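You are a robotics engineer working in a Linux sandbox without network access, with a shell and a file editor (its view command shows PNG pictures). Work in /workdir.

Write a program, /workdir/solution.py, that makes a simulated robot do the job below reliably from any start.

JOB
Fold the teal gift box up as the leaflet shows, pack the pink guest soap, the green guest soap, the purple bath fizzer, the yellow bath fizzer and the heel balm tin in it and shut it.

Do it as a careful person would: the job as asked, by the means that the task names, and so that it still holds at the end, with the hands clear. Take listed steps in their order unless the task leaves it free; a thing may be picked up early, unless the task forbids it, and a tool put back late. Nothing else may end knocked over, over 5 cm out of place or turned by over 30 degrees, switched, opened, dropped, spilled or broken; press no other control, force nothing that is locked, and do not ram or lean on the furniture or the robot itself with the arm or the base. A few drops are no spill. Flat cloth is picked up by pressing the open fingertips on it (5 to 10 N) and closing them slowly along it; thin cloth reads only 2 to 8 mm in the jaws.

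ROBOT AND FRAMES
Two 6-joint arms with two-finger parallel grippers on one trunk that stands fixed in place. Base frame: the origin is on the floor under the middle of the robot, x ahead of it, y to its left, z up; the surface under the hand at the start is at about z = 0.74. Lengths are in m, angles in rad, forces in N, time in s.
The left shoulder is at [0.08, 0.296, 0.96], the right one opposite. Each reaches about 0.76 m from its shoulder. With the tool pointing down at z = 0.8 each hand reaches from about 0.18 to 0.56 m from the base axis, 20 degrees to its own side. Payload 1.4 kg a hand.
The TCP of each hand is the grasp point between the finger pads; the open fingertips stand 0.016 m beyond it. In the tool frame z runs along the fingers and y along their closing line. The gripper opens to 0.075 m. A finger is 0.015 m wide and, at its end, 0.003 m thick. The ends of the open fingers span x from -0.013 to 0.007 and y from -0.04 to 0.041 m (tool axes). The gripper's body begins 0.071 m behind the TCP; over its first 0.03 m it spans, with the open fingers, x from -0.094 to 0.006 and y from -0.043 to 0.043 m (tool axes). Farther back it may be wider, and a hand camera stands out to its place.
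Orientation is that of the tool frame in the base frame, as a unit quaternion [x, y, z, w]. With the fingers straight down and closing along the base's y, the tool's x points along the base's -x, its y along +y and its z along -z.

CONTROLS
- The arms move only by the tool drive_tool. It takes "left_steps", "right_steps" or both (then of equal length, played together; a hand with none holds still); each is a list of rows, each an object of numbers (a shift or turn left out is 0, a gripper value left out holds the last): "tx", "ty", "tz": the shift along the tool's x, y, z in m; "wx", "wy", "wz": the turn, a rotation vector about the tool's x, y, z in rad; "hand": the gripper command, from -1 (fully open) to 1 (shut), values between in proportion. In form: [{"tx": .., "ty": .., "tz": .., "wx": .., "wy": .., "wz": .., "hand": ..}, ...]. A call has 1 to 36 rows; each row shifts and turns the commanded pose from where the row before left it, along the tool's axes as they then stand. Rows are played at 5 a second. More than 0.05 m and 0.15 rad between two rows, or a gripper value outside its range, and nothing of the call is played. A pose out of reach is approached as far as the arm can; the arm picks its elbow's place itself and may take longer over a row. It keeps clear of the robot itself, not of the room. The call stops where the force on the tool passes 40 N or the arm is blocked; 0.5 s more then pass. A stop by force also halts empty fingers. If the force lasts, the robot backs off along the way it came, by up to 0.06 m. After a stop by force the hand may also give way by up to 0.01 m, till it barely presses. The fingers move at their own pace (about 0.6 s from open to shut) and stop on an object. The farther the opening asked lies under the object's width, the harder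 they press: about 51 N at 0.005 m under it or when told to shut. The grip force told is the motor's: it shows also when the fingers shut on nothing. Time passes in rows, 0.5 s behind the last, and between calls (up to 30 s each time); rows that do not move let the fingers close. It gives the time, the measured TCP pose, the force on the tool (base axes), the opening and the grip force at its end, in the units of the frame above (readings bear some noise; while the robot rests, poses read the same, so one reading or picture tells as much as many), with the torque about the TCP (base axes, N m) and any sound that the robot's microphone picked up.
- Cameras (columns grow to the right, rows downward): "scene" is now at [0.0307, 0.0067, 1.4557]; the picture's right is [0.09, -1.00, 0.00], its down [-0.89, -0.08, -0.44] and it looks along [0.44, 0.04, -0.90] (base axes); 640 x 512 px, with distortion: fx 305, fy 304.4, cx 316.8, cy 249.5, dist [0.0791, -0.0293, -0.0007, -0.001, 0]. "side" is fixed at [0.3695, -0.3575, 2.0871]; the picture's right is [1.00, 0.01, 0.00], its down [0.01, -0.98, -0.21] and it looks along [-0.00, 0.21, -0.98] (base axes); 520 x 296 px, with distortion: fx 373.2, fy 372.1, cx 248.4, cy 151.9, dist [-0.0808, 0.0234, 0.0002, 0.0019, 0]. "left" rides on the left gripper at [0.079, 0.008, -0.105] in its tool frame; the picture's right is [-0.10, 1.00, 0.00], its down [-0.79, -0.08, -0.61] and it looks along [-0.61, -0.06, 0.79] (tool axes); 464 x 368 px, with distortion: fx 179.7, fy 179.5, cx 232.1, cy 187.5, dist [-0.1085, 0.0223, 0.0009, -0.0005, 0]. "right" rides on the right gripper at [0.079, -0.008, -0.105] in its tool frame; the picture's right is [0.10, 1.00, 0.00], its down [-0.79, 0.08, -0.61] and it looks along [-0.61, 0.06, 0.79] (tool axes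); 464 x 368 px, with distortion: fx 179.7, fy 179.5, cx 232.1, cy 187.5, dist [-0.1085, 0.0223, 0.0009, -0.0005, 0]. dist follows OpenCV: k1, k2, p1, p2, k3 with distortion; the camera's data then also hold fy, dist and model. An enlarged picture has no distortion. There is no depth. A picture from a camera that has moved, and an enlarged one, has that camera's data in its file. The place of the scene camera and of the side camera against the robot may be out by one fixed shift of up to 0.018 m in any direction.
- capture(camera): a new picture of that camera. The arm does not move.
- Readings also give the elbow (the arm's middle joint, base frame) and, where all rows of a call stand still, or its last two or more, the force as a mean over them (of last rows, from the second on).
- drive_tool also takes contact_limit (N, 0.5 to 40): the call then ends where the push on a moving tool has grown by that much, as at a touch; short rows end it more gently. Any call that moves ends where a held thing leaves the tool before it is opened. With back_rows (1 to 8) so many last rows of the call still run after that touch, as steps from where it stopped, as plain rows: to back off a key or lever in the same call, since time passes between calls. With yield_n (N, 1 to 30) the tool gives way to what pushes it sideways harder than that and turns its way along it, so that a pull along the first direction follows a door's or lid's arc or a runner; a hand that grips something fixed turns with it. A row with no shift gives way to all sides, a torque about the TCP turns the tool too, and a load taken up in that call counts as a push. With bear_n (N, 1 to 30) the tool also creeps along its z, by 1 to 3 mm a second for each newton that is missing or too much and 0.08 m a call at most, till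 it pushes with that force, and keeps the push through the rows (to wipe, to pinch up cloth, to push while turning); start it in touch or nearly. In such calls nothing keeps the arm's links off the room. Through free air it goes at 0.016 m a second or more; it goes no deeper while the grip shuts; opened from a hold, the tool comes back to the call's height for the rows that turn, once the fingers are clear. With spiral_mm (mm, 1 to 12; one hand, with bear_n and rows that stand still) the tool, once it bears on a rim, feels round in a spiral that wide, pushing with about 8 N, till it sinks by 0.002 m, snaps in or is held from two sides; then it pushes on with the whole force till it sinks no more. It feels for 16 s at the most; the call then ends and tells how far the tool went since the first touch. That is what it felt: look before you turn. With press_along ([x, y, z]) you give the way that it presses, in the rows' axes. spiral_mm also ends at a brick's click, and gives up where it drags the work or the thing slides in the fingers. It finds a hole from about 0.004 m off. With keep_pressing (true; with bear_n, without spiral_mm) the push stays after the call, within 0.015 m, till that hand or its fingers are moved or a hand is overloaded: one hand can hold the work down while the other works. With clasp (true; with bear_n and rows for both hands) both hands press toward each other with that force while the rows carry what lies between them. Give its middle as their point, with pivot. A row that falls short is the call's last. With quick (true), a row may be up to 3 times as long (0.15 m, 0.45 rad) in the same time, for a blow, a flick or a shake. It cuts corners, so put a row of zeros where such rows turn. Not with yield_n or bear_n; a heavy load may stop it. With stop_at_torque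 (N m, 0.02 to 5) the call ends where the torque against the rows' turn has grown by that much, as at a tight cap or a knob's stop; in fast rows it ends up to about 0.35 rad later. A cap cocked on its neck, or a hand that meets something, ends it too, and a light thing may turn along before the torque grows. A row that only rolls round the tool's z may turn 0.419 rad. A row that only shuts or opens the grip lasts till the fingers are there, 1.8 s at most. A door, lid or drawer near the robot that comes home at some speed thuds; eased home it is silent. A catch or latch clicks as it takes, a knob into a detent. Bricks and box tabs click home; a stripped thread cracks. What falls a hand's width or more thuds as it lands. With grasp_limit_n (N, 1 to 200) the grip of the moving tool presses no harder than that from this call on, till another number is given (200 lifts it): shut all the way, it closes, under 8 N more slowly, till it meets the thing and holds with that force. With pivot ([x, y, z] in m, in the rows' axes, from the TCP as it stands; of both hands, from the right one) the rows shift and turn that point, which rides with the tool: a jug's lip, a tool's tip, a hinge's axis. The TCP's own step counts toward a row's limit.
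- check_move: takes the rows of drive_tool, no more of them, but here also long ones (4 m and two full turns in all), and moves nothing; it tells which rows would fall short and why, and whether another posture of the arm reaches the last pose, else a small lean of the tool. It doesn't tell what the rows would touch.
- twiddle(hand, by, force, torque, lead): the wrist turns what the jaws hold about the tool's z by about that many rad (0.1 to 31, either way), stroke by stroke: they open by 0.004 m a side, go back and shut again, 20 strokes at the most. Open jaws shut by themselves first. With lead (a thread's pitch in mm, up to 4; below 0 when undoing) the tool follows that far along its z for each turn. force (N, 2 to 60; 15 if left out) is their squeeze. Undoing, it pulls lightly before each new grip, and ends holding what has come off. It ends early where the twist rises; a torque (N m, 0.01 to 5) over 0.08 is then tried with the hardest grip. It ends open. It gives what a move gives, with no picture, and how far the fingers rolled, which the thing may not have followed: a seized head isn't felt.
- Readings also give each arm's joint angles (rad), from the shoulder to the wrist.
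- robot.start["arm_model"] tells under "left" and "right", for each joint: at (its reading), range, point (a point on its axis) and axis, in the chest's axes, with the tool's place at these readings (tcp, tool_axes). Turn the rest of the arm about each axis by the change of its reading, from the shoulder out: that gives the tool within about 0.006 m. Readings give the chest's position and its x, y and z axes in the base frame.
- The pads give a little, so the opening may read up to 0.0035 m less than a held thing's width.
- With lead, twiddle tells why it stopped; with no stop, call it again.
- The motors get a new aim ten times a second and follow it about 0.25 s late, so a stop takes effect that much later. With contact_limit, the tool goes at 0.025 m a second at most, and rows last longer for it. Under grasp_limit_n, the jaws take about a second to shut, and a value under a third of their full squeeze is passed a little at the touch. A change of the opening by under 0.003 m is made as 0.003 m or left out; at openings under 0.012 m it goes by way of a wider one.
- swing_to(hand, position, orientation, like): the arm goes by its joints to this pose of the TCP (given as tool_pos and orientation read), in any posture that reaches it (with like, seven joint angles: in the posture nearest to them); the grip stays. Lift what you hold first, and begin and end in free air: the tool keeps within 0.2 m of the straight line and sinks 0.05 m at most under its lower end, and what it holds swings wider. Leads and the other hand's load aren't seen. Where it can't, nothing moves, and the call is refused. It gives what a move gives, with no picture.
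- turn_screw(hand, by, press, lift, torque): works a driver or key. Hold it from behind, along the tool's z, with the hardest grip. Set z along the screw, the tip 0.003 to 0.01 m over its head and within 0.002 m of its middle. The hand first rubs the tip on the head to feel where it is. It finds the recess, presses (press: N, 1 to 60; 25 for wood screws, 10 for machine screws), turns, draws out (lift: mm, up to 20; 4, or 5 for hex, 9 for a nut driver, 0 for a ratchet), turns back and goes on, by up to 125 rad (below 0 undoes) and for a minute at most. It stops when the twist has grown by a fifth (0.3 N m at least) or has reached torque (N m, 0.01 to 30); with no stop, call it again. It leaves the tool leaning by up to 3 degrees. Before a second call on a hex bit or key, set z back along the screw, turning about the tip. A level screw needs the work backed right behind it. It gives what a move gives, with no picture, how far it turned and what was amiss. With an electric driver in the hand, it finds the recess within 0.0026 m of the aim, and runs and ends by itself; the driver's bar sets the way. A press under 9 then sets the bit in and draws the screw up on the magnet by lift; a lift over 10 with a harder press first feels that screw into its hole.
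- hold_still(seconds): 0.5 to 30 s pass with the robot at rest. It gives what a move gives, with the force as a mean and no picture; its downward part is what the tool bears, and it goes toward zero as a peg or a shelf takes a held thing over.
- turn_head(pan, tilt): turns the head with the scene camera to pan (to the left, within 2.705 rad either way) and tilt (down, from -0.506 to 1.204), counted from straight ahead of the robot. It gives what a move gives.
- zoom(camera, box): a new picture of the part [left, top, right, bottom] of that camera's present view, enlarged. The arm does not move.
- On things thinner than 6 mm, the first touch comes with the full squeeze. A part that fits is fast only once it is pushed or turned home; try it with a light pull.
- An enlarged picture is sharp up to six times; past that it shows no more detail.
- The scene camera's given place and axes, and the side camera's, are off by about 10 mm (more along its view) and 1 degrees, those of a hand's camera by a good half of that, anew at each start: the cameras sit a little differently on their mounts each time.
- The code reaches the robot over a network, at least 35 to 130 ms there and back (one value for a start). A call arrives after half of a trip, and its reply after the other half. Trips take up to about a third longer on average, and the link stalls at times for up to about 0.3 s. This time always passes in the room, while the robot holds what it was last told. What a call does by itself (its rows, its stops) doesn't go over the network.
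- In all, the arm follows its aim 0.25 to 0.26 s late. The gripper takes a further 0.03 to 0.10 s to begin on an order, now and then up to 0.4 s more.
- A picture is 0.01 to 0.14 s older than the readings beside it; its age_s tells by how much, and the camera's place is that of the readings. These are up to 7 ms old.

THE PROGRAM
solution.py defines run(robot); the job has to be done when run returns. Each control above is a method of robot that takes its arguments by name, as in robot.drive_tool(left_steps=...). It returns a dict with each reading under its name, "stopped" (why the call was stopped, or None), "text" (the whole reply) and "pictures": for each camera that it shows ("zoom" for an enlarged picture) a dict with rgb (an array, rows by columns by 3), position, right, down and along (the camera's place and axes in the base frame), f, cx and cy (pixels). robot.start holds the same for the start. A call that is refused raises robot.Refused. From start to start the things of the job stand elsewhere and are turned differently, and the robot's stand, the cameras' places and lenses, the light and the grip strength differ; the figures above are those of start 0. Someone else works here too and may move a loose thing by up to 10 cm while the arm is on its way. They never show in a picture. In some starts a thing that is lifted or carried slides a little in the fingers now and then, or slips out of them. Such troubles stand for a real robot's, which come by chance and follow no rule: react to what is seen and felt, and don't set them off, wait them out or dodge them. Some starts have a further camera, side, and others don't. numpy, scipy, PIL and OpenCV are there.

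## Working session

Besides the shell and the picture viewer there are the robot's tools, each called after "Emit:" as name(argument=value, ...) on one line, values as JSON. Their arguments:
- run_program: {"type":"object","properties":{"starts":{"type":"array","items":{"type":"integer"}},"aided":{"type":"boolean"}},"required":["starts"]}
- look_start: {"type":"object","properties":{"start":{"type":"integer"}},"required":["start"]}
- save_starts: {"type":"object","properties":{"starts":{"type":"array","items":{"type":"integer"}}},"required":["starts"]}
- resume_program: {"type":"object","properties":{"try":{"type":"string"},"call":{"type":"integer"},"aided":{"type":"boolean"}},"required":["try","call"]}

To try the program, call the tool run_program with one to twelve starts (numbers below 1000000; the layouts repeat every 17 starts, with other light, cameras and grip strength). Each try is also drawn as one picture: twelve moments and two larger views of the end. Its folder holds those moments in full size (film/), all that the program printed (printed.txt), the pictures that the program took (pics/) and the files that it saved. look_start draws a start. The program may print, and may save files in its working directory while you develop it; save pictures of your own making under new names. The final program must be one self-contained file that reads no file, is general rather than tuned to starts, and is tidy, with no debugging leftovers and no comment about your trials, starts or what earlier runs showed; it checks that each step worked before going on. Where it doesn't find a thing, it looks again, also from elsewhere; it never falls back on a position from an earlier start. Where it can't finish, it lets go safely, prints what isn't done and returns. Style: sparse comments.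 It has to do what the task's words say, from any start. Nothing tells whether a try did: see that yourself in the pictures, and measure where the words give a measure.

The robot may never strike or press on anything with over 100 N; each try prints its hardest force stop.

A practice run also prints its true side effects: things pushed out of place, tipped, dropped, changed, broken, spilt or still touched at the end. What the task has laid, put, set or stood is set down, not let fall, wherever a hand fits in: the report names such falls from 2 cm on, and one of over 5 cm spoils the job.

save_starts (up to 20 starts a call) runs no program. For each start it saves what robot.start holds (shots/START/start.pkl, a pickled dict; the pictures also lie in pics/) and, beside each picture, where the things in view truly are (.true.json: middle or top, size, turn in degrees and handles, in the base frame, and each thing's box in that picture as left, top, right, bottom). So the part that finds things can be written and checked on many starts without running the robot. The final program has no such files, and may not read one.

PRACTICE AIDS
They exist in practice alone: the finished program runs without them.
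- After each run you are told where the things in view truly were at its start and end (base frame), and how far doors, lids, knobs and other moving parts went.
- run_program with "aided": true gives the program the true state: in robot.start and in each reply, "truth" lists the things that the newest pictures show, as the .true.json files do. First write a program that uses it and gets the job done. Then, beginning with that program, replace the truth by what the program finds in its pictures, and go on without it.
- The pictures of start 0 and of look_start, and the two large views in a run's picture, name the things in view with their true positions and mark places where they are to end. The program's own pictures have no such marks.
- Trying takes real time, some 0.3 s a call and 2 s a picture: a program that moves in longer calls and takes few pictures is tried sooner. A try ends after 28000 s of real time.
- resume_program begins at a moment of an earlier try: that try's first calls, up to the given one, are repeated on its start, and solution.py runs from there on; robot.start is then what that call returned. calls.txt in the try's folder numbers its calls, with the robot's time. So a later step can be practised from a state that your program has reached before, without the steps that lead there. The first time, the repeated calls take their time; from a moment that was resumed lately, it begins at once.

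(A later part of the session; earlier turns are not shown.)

View /workdir/pics/ov0.png

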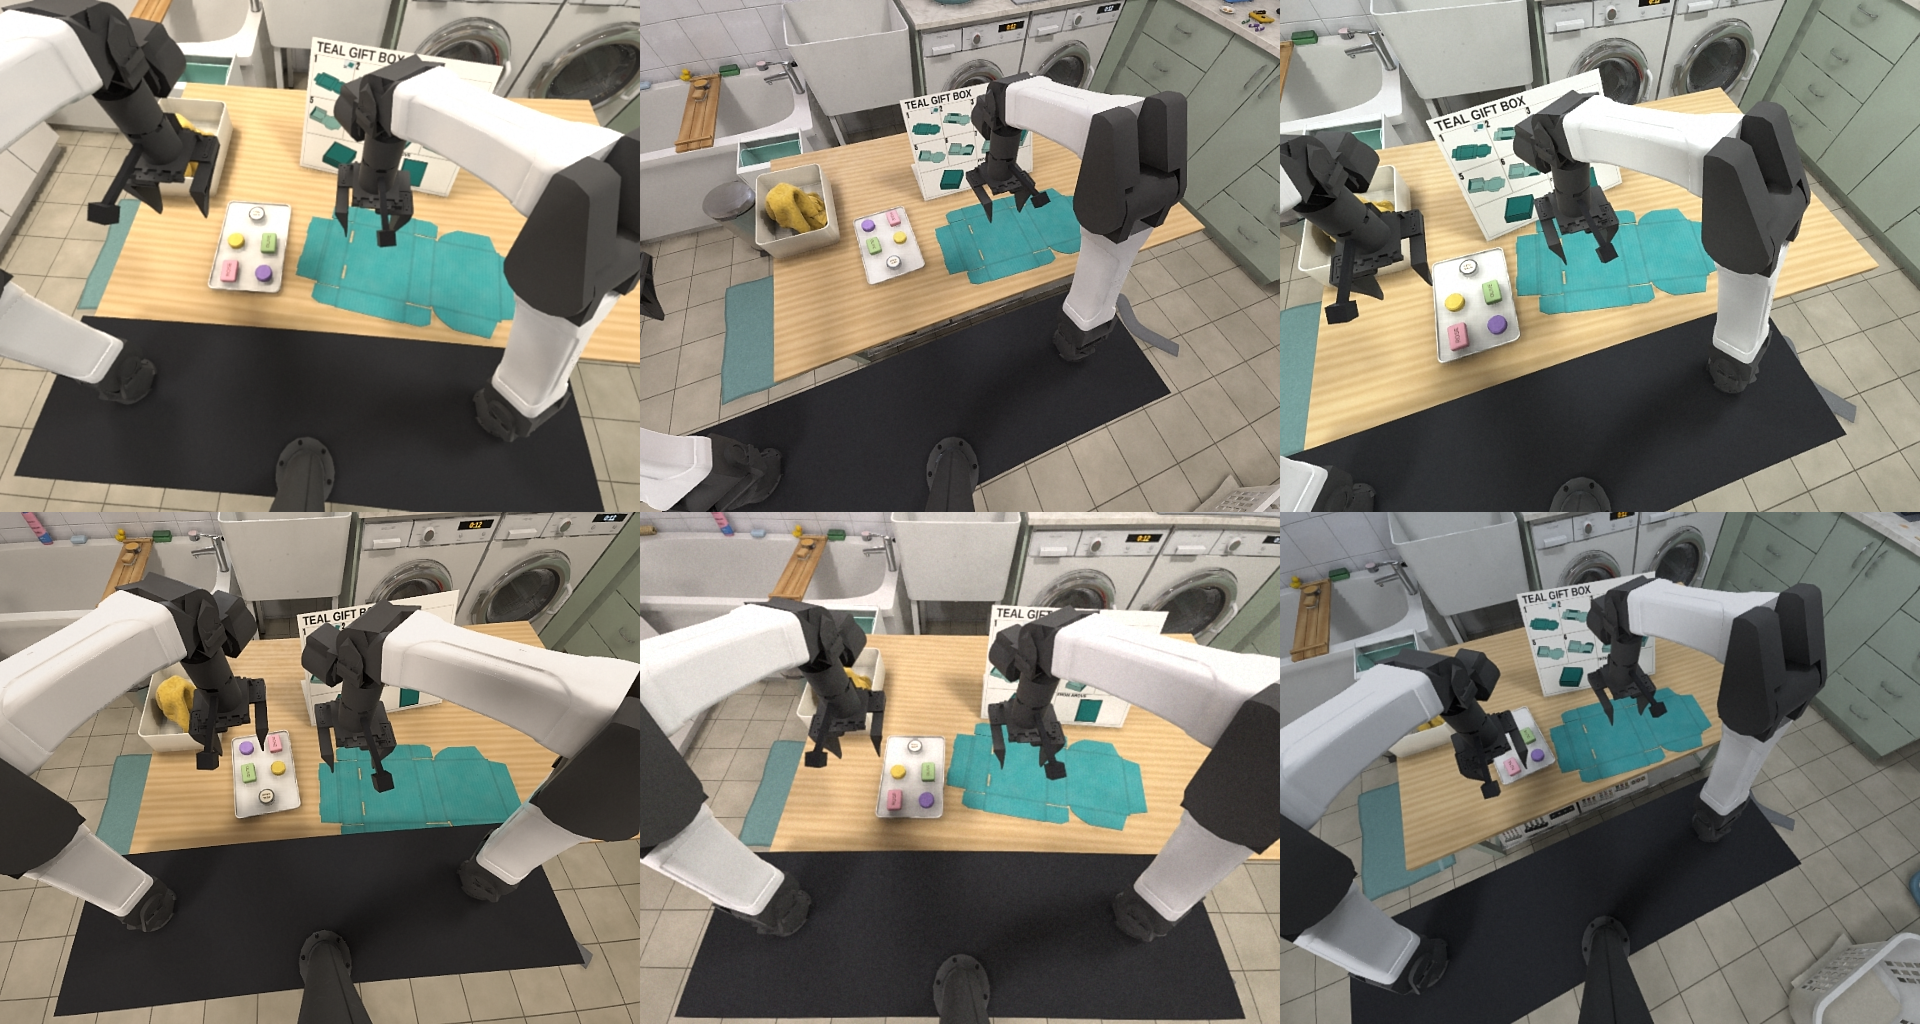

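View /workdir/pics/ov1.png

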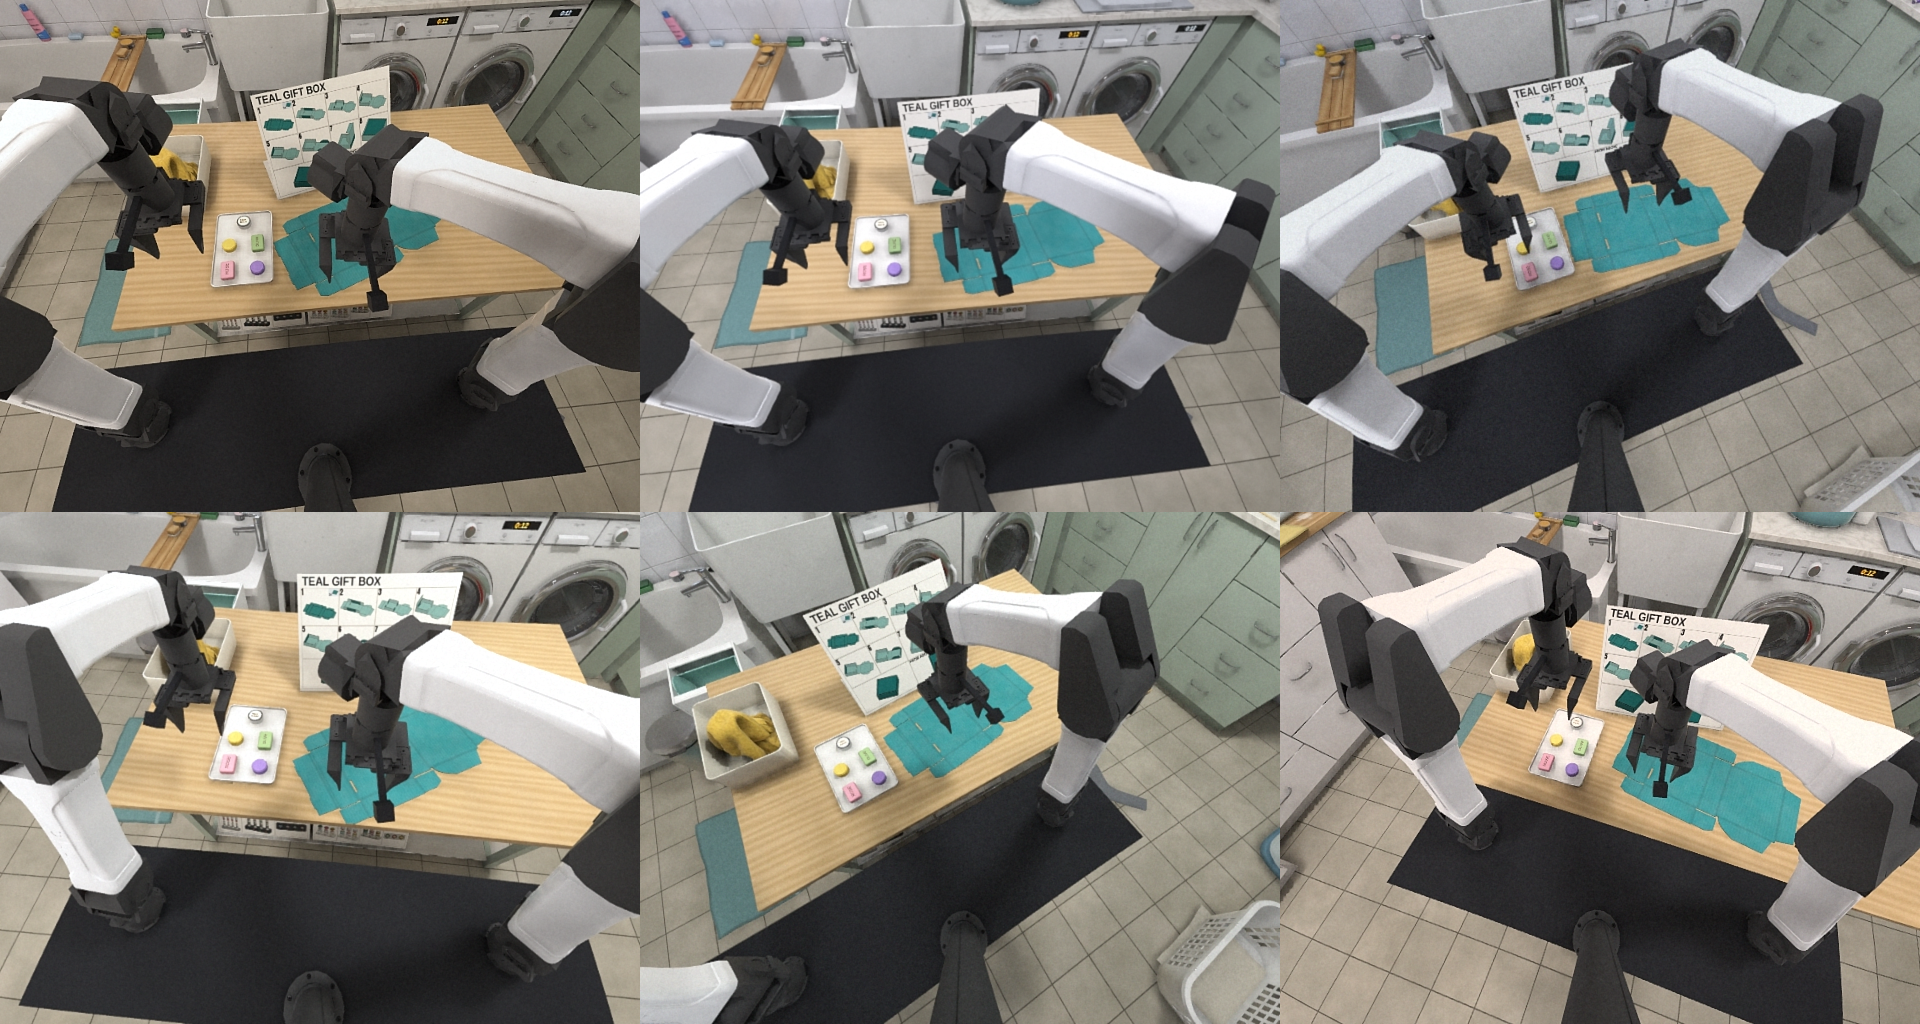

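View /workdir/pics/ov2.png

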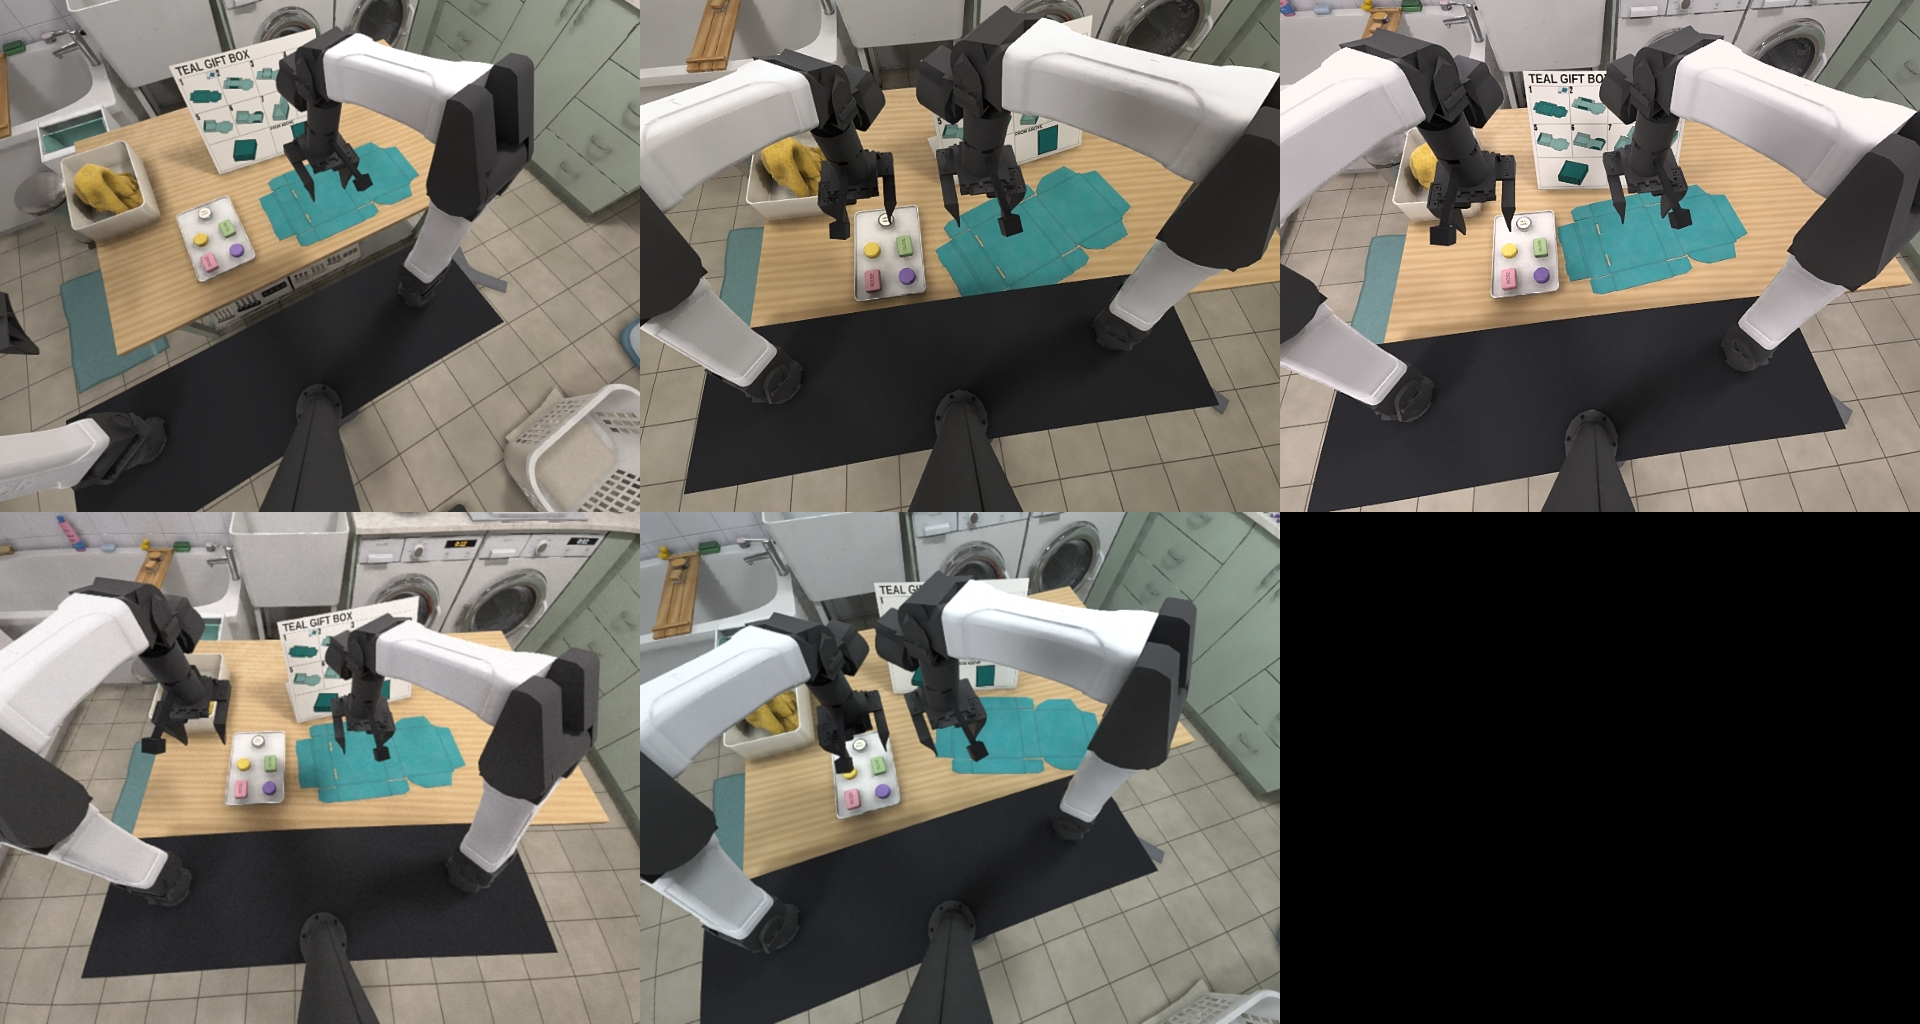

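```bash
cd /workdir; cat > solution.py <<'E'
import numpy as np, json, pickle
from scipy.spatial.transform import Rotation as Ro
def run(robot):
    s=robot.start
    print(json.dumps(s.get('truth')))
    r=robot.swing_to(hand='right',position=[0.25,-0.62,1.0],orientation=[0.5,0.866,0,0])
    print(r['text'])
    r=robot.swing_to(hand='left',position=[0.3,0.5,1.0],orientation=[0,1,0,0])
    r=robot.turn_head(pan=-0.3,tilt=0.95)
    r=robot.capture(camera='scene')
    print(r['text'])
    print(json.dumps(r.get('truth')))
    p=r['pictures']['scene']
    def px(P):
        d=np.array(P)-p['position']; z=d@p['along']
        return p['cx']+p['f']*(d@p['right'])/z, p['cy']+p['f']*(d@p['down'])/z
    u,v=px([0.72,-0.16,0.85])
    r=robot.zoom(camera='scene',box=[int(u-110),int(v-88),int(u+110),int(v+88)])
    print(r['text'], {k:(v if k!='rgb' else v.shape) for k,v in r['pictures']['zoom'].items()})
    for du in(-45,45):
        for dv in(-32,32):
            robot.zoom(camera='scene',box=[int(u+du-53),int(v+dv-42),int(u+du+53),int(v+dv+42)])
    u,v=px([0.37,-0.2,0.74])
    r=robot.zoom(camera='scene',box=[int(u-125),int(v-100),int(u+125),int(v+100)])
    print(json.dumps(r.get('truth')))
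    for du in(-60,60):
        robot.zoom(camera='scene',box=[int(u+du-80),int(v-64),int(u+du+80),int(v+64)])
    r=robot.capture(camera='side')
    r=robot.zoom(camera='side',box=[120,110,380,260])
E
```

```text
(no output)
```

Emit:
run_program(starts=[0], aided=true)

```text
start 0: the program crashed; ended at 0 s after 1 calls; force stops 0; side effects: none; picture: runs/002_start0/film.png
truly, at the start (base frame, m): teal gift box middle [0.372, -0.137, 0.741], turned 171.0 degrees; pink guest soap middle [0.31, 0.22, 0.753], turned -87.0 degrees; teal gift box inside top [0.372, -0.139, 0.743], turned 171.0 degrees; green guest soap middle [0.392, 0.138, 0.753], turned -87.0 degrees; purple bath fizzer middle [0.31, 0.138, 0.753], turned -90.0 degrees; yellow bath fizzer middle [0.392, 0.22, 0.753], turned -90.0 degrees; heel balm tin middle [0.472, 0.18, 0.753], turned -90.0 degrees; teal gift box front wall middle [0.389, -0.031, 0.741], turned to -0.0 degrees (shut 90.0, open 0.0); teal gift box right side middle [0.256, -0.118, 0.741], turned to 0.0 degrees (shut 90.0, open 0.0); teal gift box right front ear middle [0.273, -0.012, 0.741], turned to -0.0 degrees (shut 90.0, open 0.0); teal gift box wall top middle [0.393, -0.003, 0.741], turned to -0.0 degrees (shut 90.0, open 0.0); teal gift box inner wall middle [0.398, 0.026, 0.741], turned to -0.0 degrees (shut 90.0, open 0.0); teal gift box back wall middle [0.355, -0.243, 0.741], turned to -0.0 degrees (shut 90.0, open 0.0); teal gift box right back ear middle [0.239, -0.224, 0.741], turned to 0.0 degrees (shut 90.0, open 0.0); teal gift box left side middle [0.488, -0.156, 0.741], turned to 0.0 degrees (shut 90.0, open 0.0); teal gift box left front ear middle [0.504, -0.049, 0.741],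 turned to -0.0 degrees (shut 90.0, open 0.0)
truly, at the end (base frame, m): teal gift box middle [0.372, -0.137, 0.741], turned 171.0 degrees; pink guest soap middle [0.31, 0.22, 0.753], turned -87.0 degrees; teal gift box inside top [0.372, -0.139, 0.743], turned 171.0 degrees; green guest soap middle [0.392, 0.138, 0.753], turned -87.0 degrees; purple bath fizzer middle [0.31, 0.138, 0.753], turned -90.0 degrees; yellow bath fizzer middle [0.392, 0.22, 0.753], turned -90.0 degrees; heel balm tin middle [0.472, 0.18, 0.753], turned -90.0 degrees; teal gift box front wall middle [0.389, -0.031, 0.741], turned to -0.0 degrees (shut 90.0, open 0.0); teal gift box right side middle [0.256, -0.118, 0.741], turned to 0.0 degrees (shut 90.0, open 0.0); teal gift box right front ear middle [0.273, -0.012, 0.741], turned to -0.0 degrees (shut 90.0, open 0.0); teal gift box wall top middle [0.393, -0.003, 0.741], turned to -0.0 degrees (shut 90.0, open 0.0); teal gift box inner wall middle [0.398, 0.026, 0.741], turned to -0.0 degrees (shut 90.0, open 0.0); teal gift box back wall middle [0.355, -0.243, 0.741], turned to -0.0 degrees (shut 90.0, open 0.0); teal gift box right back ear middle [0.239, -0.224, 0.741], turned to 0.0 degrees (shut 90.0, open 0.0); teal gift box left side middle [0.488, -0.156, 0.741], turned to 0.0 degrees (shut 90.0, open 0.0); teal gift box left front ear middle [0.504, -0.049, 0.741], turned to -0.0 degrees (shut 90.0, open 0.0)
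truly, parts that move: teal gift box front wall turns from 90 (shut) to 0 (open) degrees: -0 at the start, -0 to -0 on the way, -0 at the end; teal gift box right side turns from 90 (shut) to 0 (open) degrees: 0 at the start, 0 to 0 on the way, 0 at the end; teal gift box right front ear turns from 90 (shut) to 0 (open) degrees: -0 at the start, -0 to -0 on the way, -0 at the end; teal gift box wall top turns from 90 (shut) to 0 (open) degrees: -0 at the start, -0 to -0 on the way, -0 at the end; teal gift box inner wall turns from 90 (shut) to 0 (open) degrees: -0 at the start, -0 to -0 on the way, -0 at the end; teal gift box back wall turns from 90 (shut) to 0 (open) degrees: -0 at the start, -0 to -0 on the way, -0 at the end; teal gift box right back ear turns from 90 (shut) to 0 (open) degrees: 0 at the start, 0 to 0 on the way, 0 at the end; teal gift box left side turns from 90 (shut) to 0 (open) degrees: 0 at the start, 0 to 0 on the way, 0 at the end
_top_z": [0.744, 0.762]}, {"name": "teal gift box front wall", "centre": [0.389, -0.031, 0.741], "moves": "turns", "axis": [0.99, -0.16, 0.0], "pivot": [0.385, -0.056, 0.741], "now": -0.0, "shut_open": [90.0, 0.0]}, {"name": "teal gift box right side", "centre": [0.256, -0.118, 0.741], "moves": "turns", "axis": [0.16, 0.99, 0.0], "pivot": [0.281, -0.122, 0.741], "now": 0.0, "shut_open": [90.0, 0.0]}, {"name": "teal gift box right front ear", "centre": [0.273, -0.012, 0.741], "handles": [[0.281, 0.009, 0.741]], "moves": "turns", "axis": [0.99, -0.16, 0.0], "pivot": [0.268, -0.041, 0.741], "now": -0.0, "shut_open": [90.0, 0.0]}, {"name": "teal gift box wall top", "centre": [0.393, -0.003, 0.741], "moves": "turns", "axis": [0.99, -0.16, 0.0], "pivot": [0.393, -0.006, 0.741], "now": -0.0, "shut_open": [90.0, 0.0]}, {"name":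 "teal gift box inner wall", "centre": [0.398, 0.026, 0.741], "handles": [[0.401, 0.042, 0.741]], "moves": "turns", "axis": [0.99, -0.16, 0.0], "pivot": [0.394, 0.001, 0.741], "now": -0.0, "shut_open": [90.0, 0.0]}, {"name": "teal gift box back wall", "centre": [0.355, -0.243, 0.741], "moves": "turns", "axis": [-0.99, 0.16, 0.0], "pivot": [0.359, -0.218, 0.741], "now": -0.0, "shut_open": [90.0, 0.0]}, {"name": "teal gift box right back ear", "centre": [0.239, -0.224, 0.741], "handles": [[0.24, -0.246, 0.741]], "moves": "turns", "axis": [-0.99, 0.16, 0.0], "pivot": [0.243, -0.196, 0.741], "now": 0.0, "shut_open": [90.0, 0.0]}, {"name": "teal gift box left side", "centre": [0.488, -0.156, 0.741], "moves": "turns", "axis": [-0.16, -0.99, 0.0], "pivot": [0.462, -0.151, 0.741], "now": 0.0, "shut_open": [90.0, 0.0]}, {"name": "teal gift box left front ear", "centre": [0.504, -0.049, 0.741], "handles": [[0.498, -0.025, 0.741]], "moves": "turns", "axis": [0.99, -0.16, 0.0], "pivot": [0.5, -0.078, 0.741], "now": -0.0, "shut_open": [90.0, 0.0]}]
Traceback (most recent call last):
  File "solution.py", line 6, in run
    r=robot.swing_to(hand='right',position=[0.25,-0.62,1.0],orientation=[0.5,0.866,0,0])
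Refused: it found no way there; nothing moved
```

```bash
cd /workdir; cat > solution.py <<'E'
import numpy as np, json, pickle
from scipy.spatial.transform import Rotation as Ro
def rows(r,h,P,n=20):
    R=Ro.from_quat(r[h+'_orientation']).as_matrix()
    d=R.T@(np.array(P)-r[h+'_tool_pos'])/n
    return [dict(tx=d[0],ty=d[1],tz=d[2]) for i in range(n)]
def run(robot):
    s=robot.start
    r=robot.drive_tool(right_steps=rows(s,'right',[0.28,-0.62,1.0]),left_steps=rows(s,'left',[0.3,0.5,1.0]))
    print(r['text'], list(r.get('pictures',{})))
    r=robot.turn_head(pan=-0.3,tilt=0.95)
    print(list(r.get('pictures',{})))
    r=robot.capture(camera='scene')
    print(r['text'])
    json.dump(r.get('truth'),open('t1.json','w'))
    p=r['pictures']['scene']
    def px(P):
        d=np.array(P)-p['position']; z=d@p['along']
        return p['cx']+p['f']*(d@p['right'])/z, p['cy']+p['f']*(d@p['down'])/z
    u,v=px([0.68,-0.16,0.85])
    r=robot.zoom(camera='scene',box=[int(u-110),int(v-88),int(u+110),int(v+88)])
    print(r['text'], {k:(v if k!='rgb' else v.shape) for k,v in r['pictures']['zoom'].items()})
    for du in(-45,45):
        for dv in(-32,32):
            robot.zoom(camera='scene',box=[int(u+du-53),int(v+dv-42),int(u+du+53),int(v+dv+42)])
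    u,v=px([0.37,-0.2,0.74])
    r=robot.zoom(camera='scene',box=[int(u-125),int(v-100),int(u+125),int(v+100)])
    for du in(-60,60):
        robot.zoom(camera='scene',box=[int(u+du-80),int(v-64),int(u+du+80),int(v+64)])
    r=robot.capture(camera='side')
    r=robot.zoom(camera='side',box=[120,110,380,260])
    r=robot.capture(camera='right')
    r=robot.zoom(camera='right',box=[120,110,380,260])
    print({k:(v if k!='rgb' else v.shape) for k,v in r['pictures']['zoom'].items()})
E
```

```text
(no output)
```

Emit:
run_program(starts=[0], aided=true)

```text
start 0: the program ran to its end; ended at 7 s after 15 calls; force stops 0; side effects: none; picture: runs/003_start0/film.png
truly, at the start (base frame, m): teal gift box middle [0.372, -0.137, 0.741], turned 171.0 degrees; pink guest soap middle [0.31, 0.22, 0.753], turned -87.0 degrees; teal gift box inside top [0.372, -0.139, 0.743], turned 171.0 degrees; green guest soap middle [0.392, 0.138, 0.753], turned -87.0 degrees; purple bath fizzer middle [0.31, 0.138, 0.753], turned -90.0 degrees; yellow bath fizzer middle [0.392, 0.22, 0.753], turned -90.0 degrees; heel balm tin middle [0.472, 0.18, 0.753], turned -90.0 degrees; teal gift box front wall middle [0.389, -0.031, 0.741], turned to -0.0 degrees (shut 90.0, open 0.0); teal gift box right side middle [0.256, -0.118, 0.741], turned to 0.0 degrees (shut 90.0, open 0.0); teal gift box right front ear middle [0.273, -0.012, 0.741], turned to -0.0 degrees (shut 90.0, open 0.0); teal gift box wall top middle [0.393, -0.003, 0.741], turned to -0.0 degrees (shut 90.0, open 0.0); teal gift box inner wall middle [0.398, 0.026, 0.741], turned to -0.0 degrees (shut 90.0, open 0.0); teal gift box back wall middle [0.355, -0.243, 0.741], turned to -0.0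 degrees (shut 90.0, open 0.0); teal gift box right back ear middle [0.239, -0.224, 0.741], turned to 0.0 degrees (shut 90.0, open 0.0); teal gift box left side middle [0.488, -0.156, 0.741], turned to 0.0 degrees (shut 90.0, open 0.0); teal gift box left front ear middle [0.504, -0.049, 0.741], turned to -0.0 degrees (shut 90.0, open 0.0)
truly, at the end (base frame, m): teal gift box middle [0.372, -0.137, 0.741], turned 171.0 degrees; pink guest soap middle [0.31, 0.22, 0.753], turned -87.0 degrees; teal gift box inside top [0.372, -0.139, 0.743], turned 171.0 degrees; green guest soap middle [0.392, 0.138, 0.753], turned -87.0 degrees; purple bath fizzer middle [0.31, 0.138, 0.753], turned -90.0 degrees; yellow bath fizzer middle [0.392, 0.22, 0.753], turned -90.0 degrees; heel balm tin middle [0.472, 0.18, 0.753], turned -90.0 degrees; teal gift box lid flap middle [0.323, -0.44, 0.741], turned to 0.0 degrees (shut 90.0, open 0.0); teal gift box lid middle [0.339, -0.344, 0.741], turned to 0.0 degrees (shut 90.0, open 0.0); teal gift box right lid wing middle [0.233, -0.33, 0.741], turned to 0.0 degrees (shut 90.0, open 0.0); teal gift box left lid wing middle [0.443, -0.364, 0.741], turned to 0.0 degrees (shut 90.0, open 0.0); soap tray middle [0.39, 0.18, 0.745], turned -90.0 degrees; yellow t-shirt middle [0.659, 0.399, 0.782], its own corners (two of the hem, then the upper outer ends) [[0.659, 0.473, 0.745], [0.673, 0.4, 0.745], [0.566, 0.346, 0.745], [0.744, 0.449, 0.745]], the middle of its top edge [0.65, 0.32, 0.751], 19% lying open; teal gift box back wall middle [0.355, -0.243, 0.741], turned to -0.0 degrees (shut 90.0, open 0.0); small washing basket middle [0.66, 0.4, 0.782], turned 180.0 degrees
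truly, parts that move: teal gift box front wall turns from 90 (shut) to 0 (open) degrees: -0 at the start, -0 to -0 on the way, -0 at the end; teal gift box right side turns from 90 (shut) to 0 (open) degrees: 0 at the start, 0 to 0 on the way, 0 at the end; teal gift box right front ear turns from 90 (shut) to 0 (open) degrees: -0 at the start, -0 to -0 on the way, -0 at the end; teal gift box wall top turns from 90 (shut) to 0 (open) degrees: -0 at the start, -0 to -0 on the way, -0 at the end; teal gift box inner wall turns from 90 (shut) to 0 (open) degrees: -0 at the start, -0 to -0 on the way, -0 at the end; teal gift box back wall turns from 90 (shut) to 0 (open) degrees: -0 at the start, -0 to -0 on the way, -0 at the end; teal gift box right back ear turns from 90 (shut) to 0 (open) degrees: 0 at the start, 0 to 0 on the way, 0 at the end; teal gift box left side turns from 90 (shut) to 0 (open) degrees: 0 at the start, 0 to 0 on the way, 0 at the end
t: 4.6
left_tool_pos: [0.2998, 0.5004, 1.0022]
left_orientation: [-0.001, 1.0, 0.004, -0.001]
left_contact_force: [-1.6, -0.7, -1.0]
left_torque: [0.06, 0.01, 0.03]
left_grip_width: 0.075
left_grasp_force: 0.0
left_joint angles: [-0.611, 0.293, 0.0, 1.4, 1.447, 1.578, -0.609]
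left_elbow: [0.1389, 0.3549, 1.2129]
right_tool_pos: [0.2801, -0.6054, 0.9984]
right_orientation: [0.0, 1.0, -0.011, 0.009]
right_contact_force: [-1.3, 1.4, -0.9]
right_torque: [-0.08, 0.04, -0.02]
right_grip_width: 0.075
right_grasp_force: 0.0
right_joint angles: [-0.857, 0.515, 0.0, 1.098, 1.501, 1.571, -0.857]
right_elbow: [0.1579, -0.413, 1.1901]
right hand out of reach, approached as far as the arm can: row 20 (row 20: joint 4 at its end (1 is at the shoulder); short by 0.019 m and 0.0 rad)
left joints allow a turn about the tool's z of: [1.396, -2.793]
right joints allow a turn about the tool's z of: [0.175, -1.047]
chest position: [0.0001, -0.0, 0.9599]
chest axes: [[1.0, 0.0, 0.0], [0.0, 1.0, 0.0], [0.0, 0.0, 1.0]]
head pan, tilt: [0.087, 1.112] []
[]
taken
2.94 times; it has an f, cx and cy of its own {'position': array([ 0.042 , -0.0272,  1.4696]), 'right': array([-0.2955, -0.9553,  0.    ]), 'down': array([-0.776 ,  0.24  , -0.5833]), 'along': array([ 0.5573, -0.1724, -0.8122]), 'f': 897.4, 'cx': 382.0, 'cy': 421.7, 'age_s': 0.049, 'rgb': (512, 640, 3)}
{'position': array([ 0.1996, -0.6121,  1.1034]), 'right': array([-0.0967,  0.995 , -0.025 ]), 'down': array([0.7749, 0.0911, 0.6254]), 'along': array([ 0.6245,  0.0411, -0.7799]), 'f': 295.6, 'cx': 196.1, 'cy': 191.9, 'age_s': 0.023, 'rgb': (374, 464, 3)}
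```

```bash
cd /workdir/runs/003_start0; ls -R . | head -70; cat calls.txt | cut -c1-200; cat t1.json
```

```text
.:
calls.txt
film
film.png
pics
printed.txt
solution.py
t1.json

./film:
00_0s.png
01_0s.png
02_6s.png
03_6s.png
04_6s.png
05_6s.png
06_6s.png
07_6s.png
08_6s.png
09_6s.png
10_7s.png
11_7s.png

./pics:
000_left.json
000_left.png
000_right.json
000_right.png
000_scene.json
000_scene.png
000_side.json
000_side.png
004_scene.json
004_scene.png
005_zoom.json
005_zoom.png
006_zoom.json
006_zoom.png
007_zoom.json
007_zoom.png
008_zoom.json
008_zoom.png
009_zoom.json
009_zoom.png
010_zoom.json
010_zoom.png
011_zoom.json
011_zoom.png
012_zoom.json
012_zoom.png
013_side.json
013_side.png
014_zoom.json
014_zoom.png
015_right.json
015_right.png
016_zoom.json
016_zoom.png
1 4.6 s drive_tool
2 5.9 s turn_head
3 5.9 s capture
4 6.0 s zoom
5 6.0 s zoom
6 6.1 s zoom
7 6.1 s zoom
8 6.2 s zoom
9 6.2 s zoom
10 6.3 s zoom
11 6.4 s zoom
12 6.4 s capture
13 6.5 s zoom
14 6.5 s capture
15 6.6 s zoom
[{"name": "teal gift box", "centre": [0.372, -0.137, 0.741], "size": [0.183, 0.163, 0.003], "yaw": 171.0, "tilt": 0, "foot_top_z": [0.74, 0.743]}, {"name": "pink guest soap", "centre": [0.31, 0.22, 0.753], "size": [0.036, 0.054, 0.019], "yaw": -87.0, "tilt": 0, "foot_top_z": [0.744, 0.763]}, {"name": "teal gift box inside", "top": [0.372, -0.139, 0.743], "size": [0.156, 0.126], "yaw": 171.0}, {"name": "green guest soap", "centre": [0.392, 0.138, 0.753], "size": [0.036, 0.054, 0.019], "yaw": -87.0, "tilt": 0, "foot_top_z": [0.744, 0.763]}, {"name": "purple bath fizzer", "centre": [0.31, 0.138, 0.753], "size": [0.04, 0.04, 0.019], "yaw": -90.0, "tilt": 0, "foot_top_z": [0.744, 0.763]}, {"name": "yellow bath fizzer", "centre": [0.392, 0.22, 0.753], "size": [0.04, 0.04, 0.019], "yaw": -90.0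, "tilt": 0, "foot_top_z": [0.744, 0.763]}, {"name": "heel balm tin", "centre": [0.472, 0.18, 0.753], "size": [0.042, 0.042, 0.018], "yaw": -90.0, "tilt": 0, "foot_top_z": [0.744, 0.762]}, {"name": "teal gift box lid flap", "centre": [0.323, -0.44, 0.741], "handles": [[0.321, -0.454, 0.741]], "moves": "turns", "axis": [-0.99, 0.16, 0.0], "pivot": [0.327, -0.419, 0.741], "now": 0.0, "shut_open": [90.0, 0.0]}, {"name": "teal gift box lid", "centre": [0.339, -0.344, 0.741], "moves": "turns", "axis": [-0.99, 0.16, 0.0], "pivot": [0.351, -0.268, 0.741], "now": 0.0, "shut_open": [90.0, 0.0]}, {"name": "teal gift box right lid wing", "centre": [0.233, -0.33, 0.741], "handles": [[0.216, -0.339, 0.741]], "moves": "turns", "axis": [0.16, 0.99, 0.0], "pivot": [0.253, -0.33, 0.741], "now": 0.0, "shut_open": [90.0, 0.0]}, {"name": "teal gift box left lid wing", "centre": [0.443, -0.364, 0.741], "handles": [[0.457, -0.378, 0.741]], "moves": "turns", "axis": [-0.16, -0.99, 0.0], "pivot": [0.425, -0.357, 0.741], "now": 0.0, "shut_open": [90.0, 0.0]}, {"name": "soap tray", "centre": [0.39, 0.18, 0.745], "size": [0.17, 0.25, 0.011], "yaw": -90.0, "tilt": 0, "foot_top_z": [0.74, 0.751]}, {"name": "yellow t-shirt", "centre": [0.659, 0.399, 0.782], "corners": [[0.554, 0.34, 0.751], [0.743, 0.352, 0.75], [0.766, 0.465, 0.751], [0.635, 0.47, 0.754]], "top_z": 0.876, "own_corners": [[0.659, 0.473, 0.745], [0.673, 0.4, 0.745], [0.566, 0.346, 0.745], [0.744, 0.449, 0.745]], "lies_open": 0.19, "neck": [0.65, 0.32, 0.751]}, {"name": "teal gift box back wall", "centre": [0.355, -0.243, 0.741], "moves": "turns", "axis": [-0.99, 0.16, 0.0], "pivot": [0.359, -0.218, 0.741], "now": -0.0, "shut_open": [90.0, 0.0]}, {"name": "small washing basket", "centre": [0.66, 0.4, 0.782], "size": [0.28, 0.19, 0.085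], "yaw": 180.0, "tilt": 0, "foot_top_z": [0.74, 0.825]}]
```

```bash
cd /workdir; cat > mont.py <<'E'
import sys,numpy as np
from PIL import Image, ImageDraw
# mont.py out cols scale files...
out,cols,sc=sys.argv[1],int(sys.argv[2]),float(sys.argv[3])
ims=[Image.open(f).convert('RGB') for f in sys.argv[4:]]
ims=[i.resize((int(i.width*sc),int(i.height*sc)),Image.LANCZOS) for i in ims]
w=max(i.width for i in ims);h=max(i.height for i in ims)
rows=(len(ims)+cols-1)//cols
M=Image.new('RGB',(w*cols,h*rows))
for k,i in enumerate(ims):
    ImageDraw.Draw(i).text((3,3),sys.argv[4+k].split('/')[-1][:-4],fill=(255,0,0))
    M.paste(i,((k%cols)*w,(k//cols)*h))
M.save(out)
E
cd runs/003_start0/pics; python3 /workdir/mont.py /workdir/pics/m.png 2 1 006_zoom.png 008_zoom.png 007_zoom.png 009_zoom.png;  python3 /workdir/mont.py /workdir/pics/m2.png 2 1 005_zoom.png 010_zoom.png 011_zoom.png 012_zoom.png
```

```text
(no output)
```

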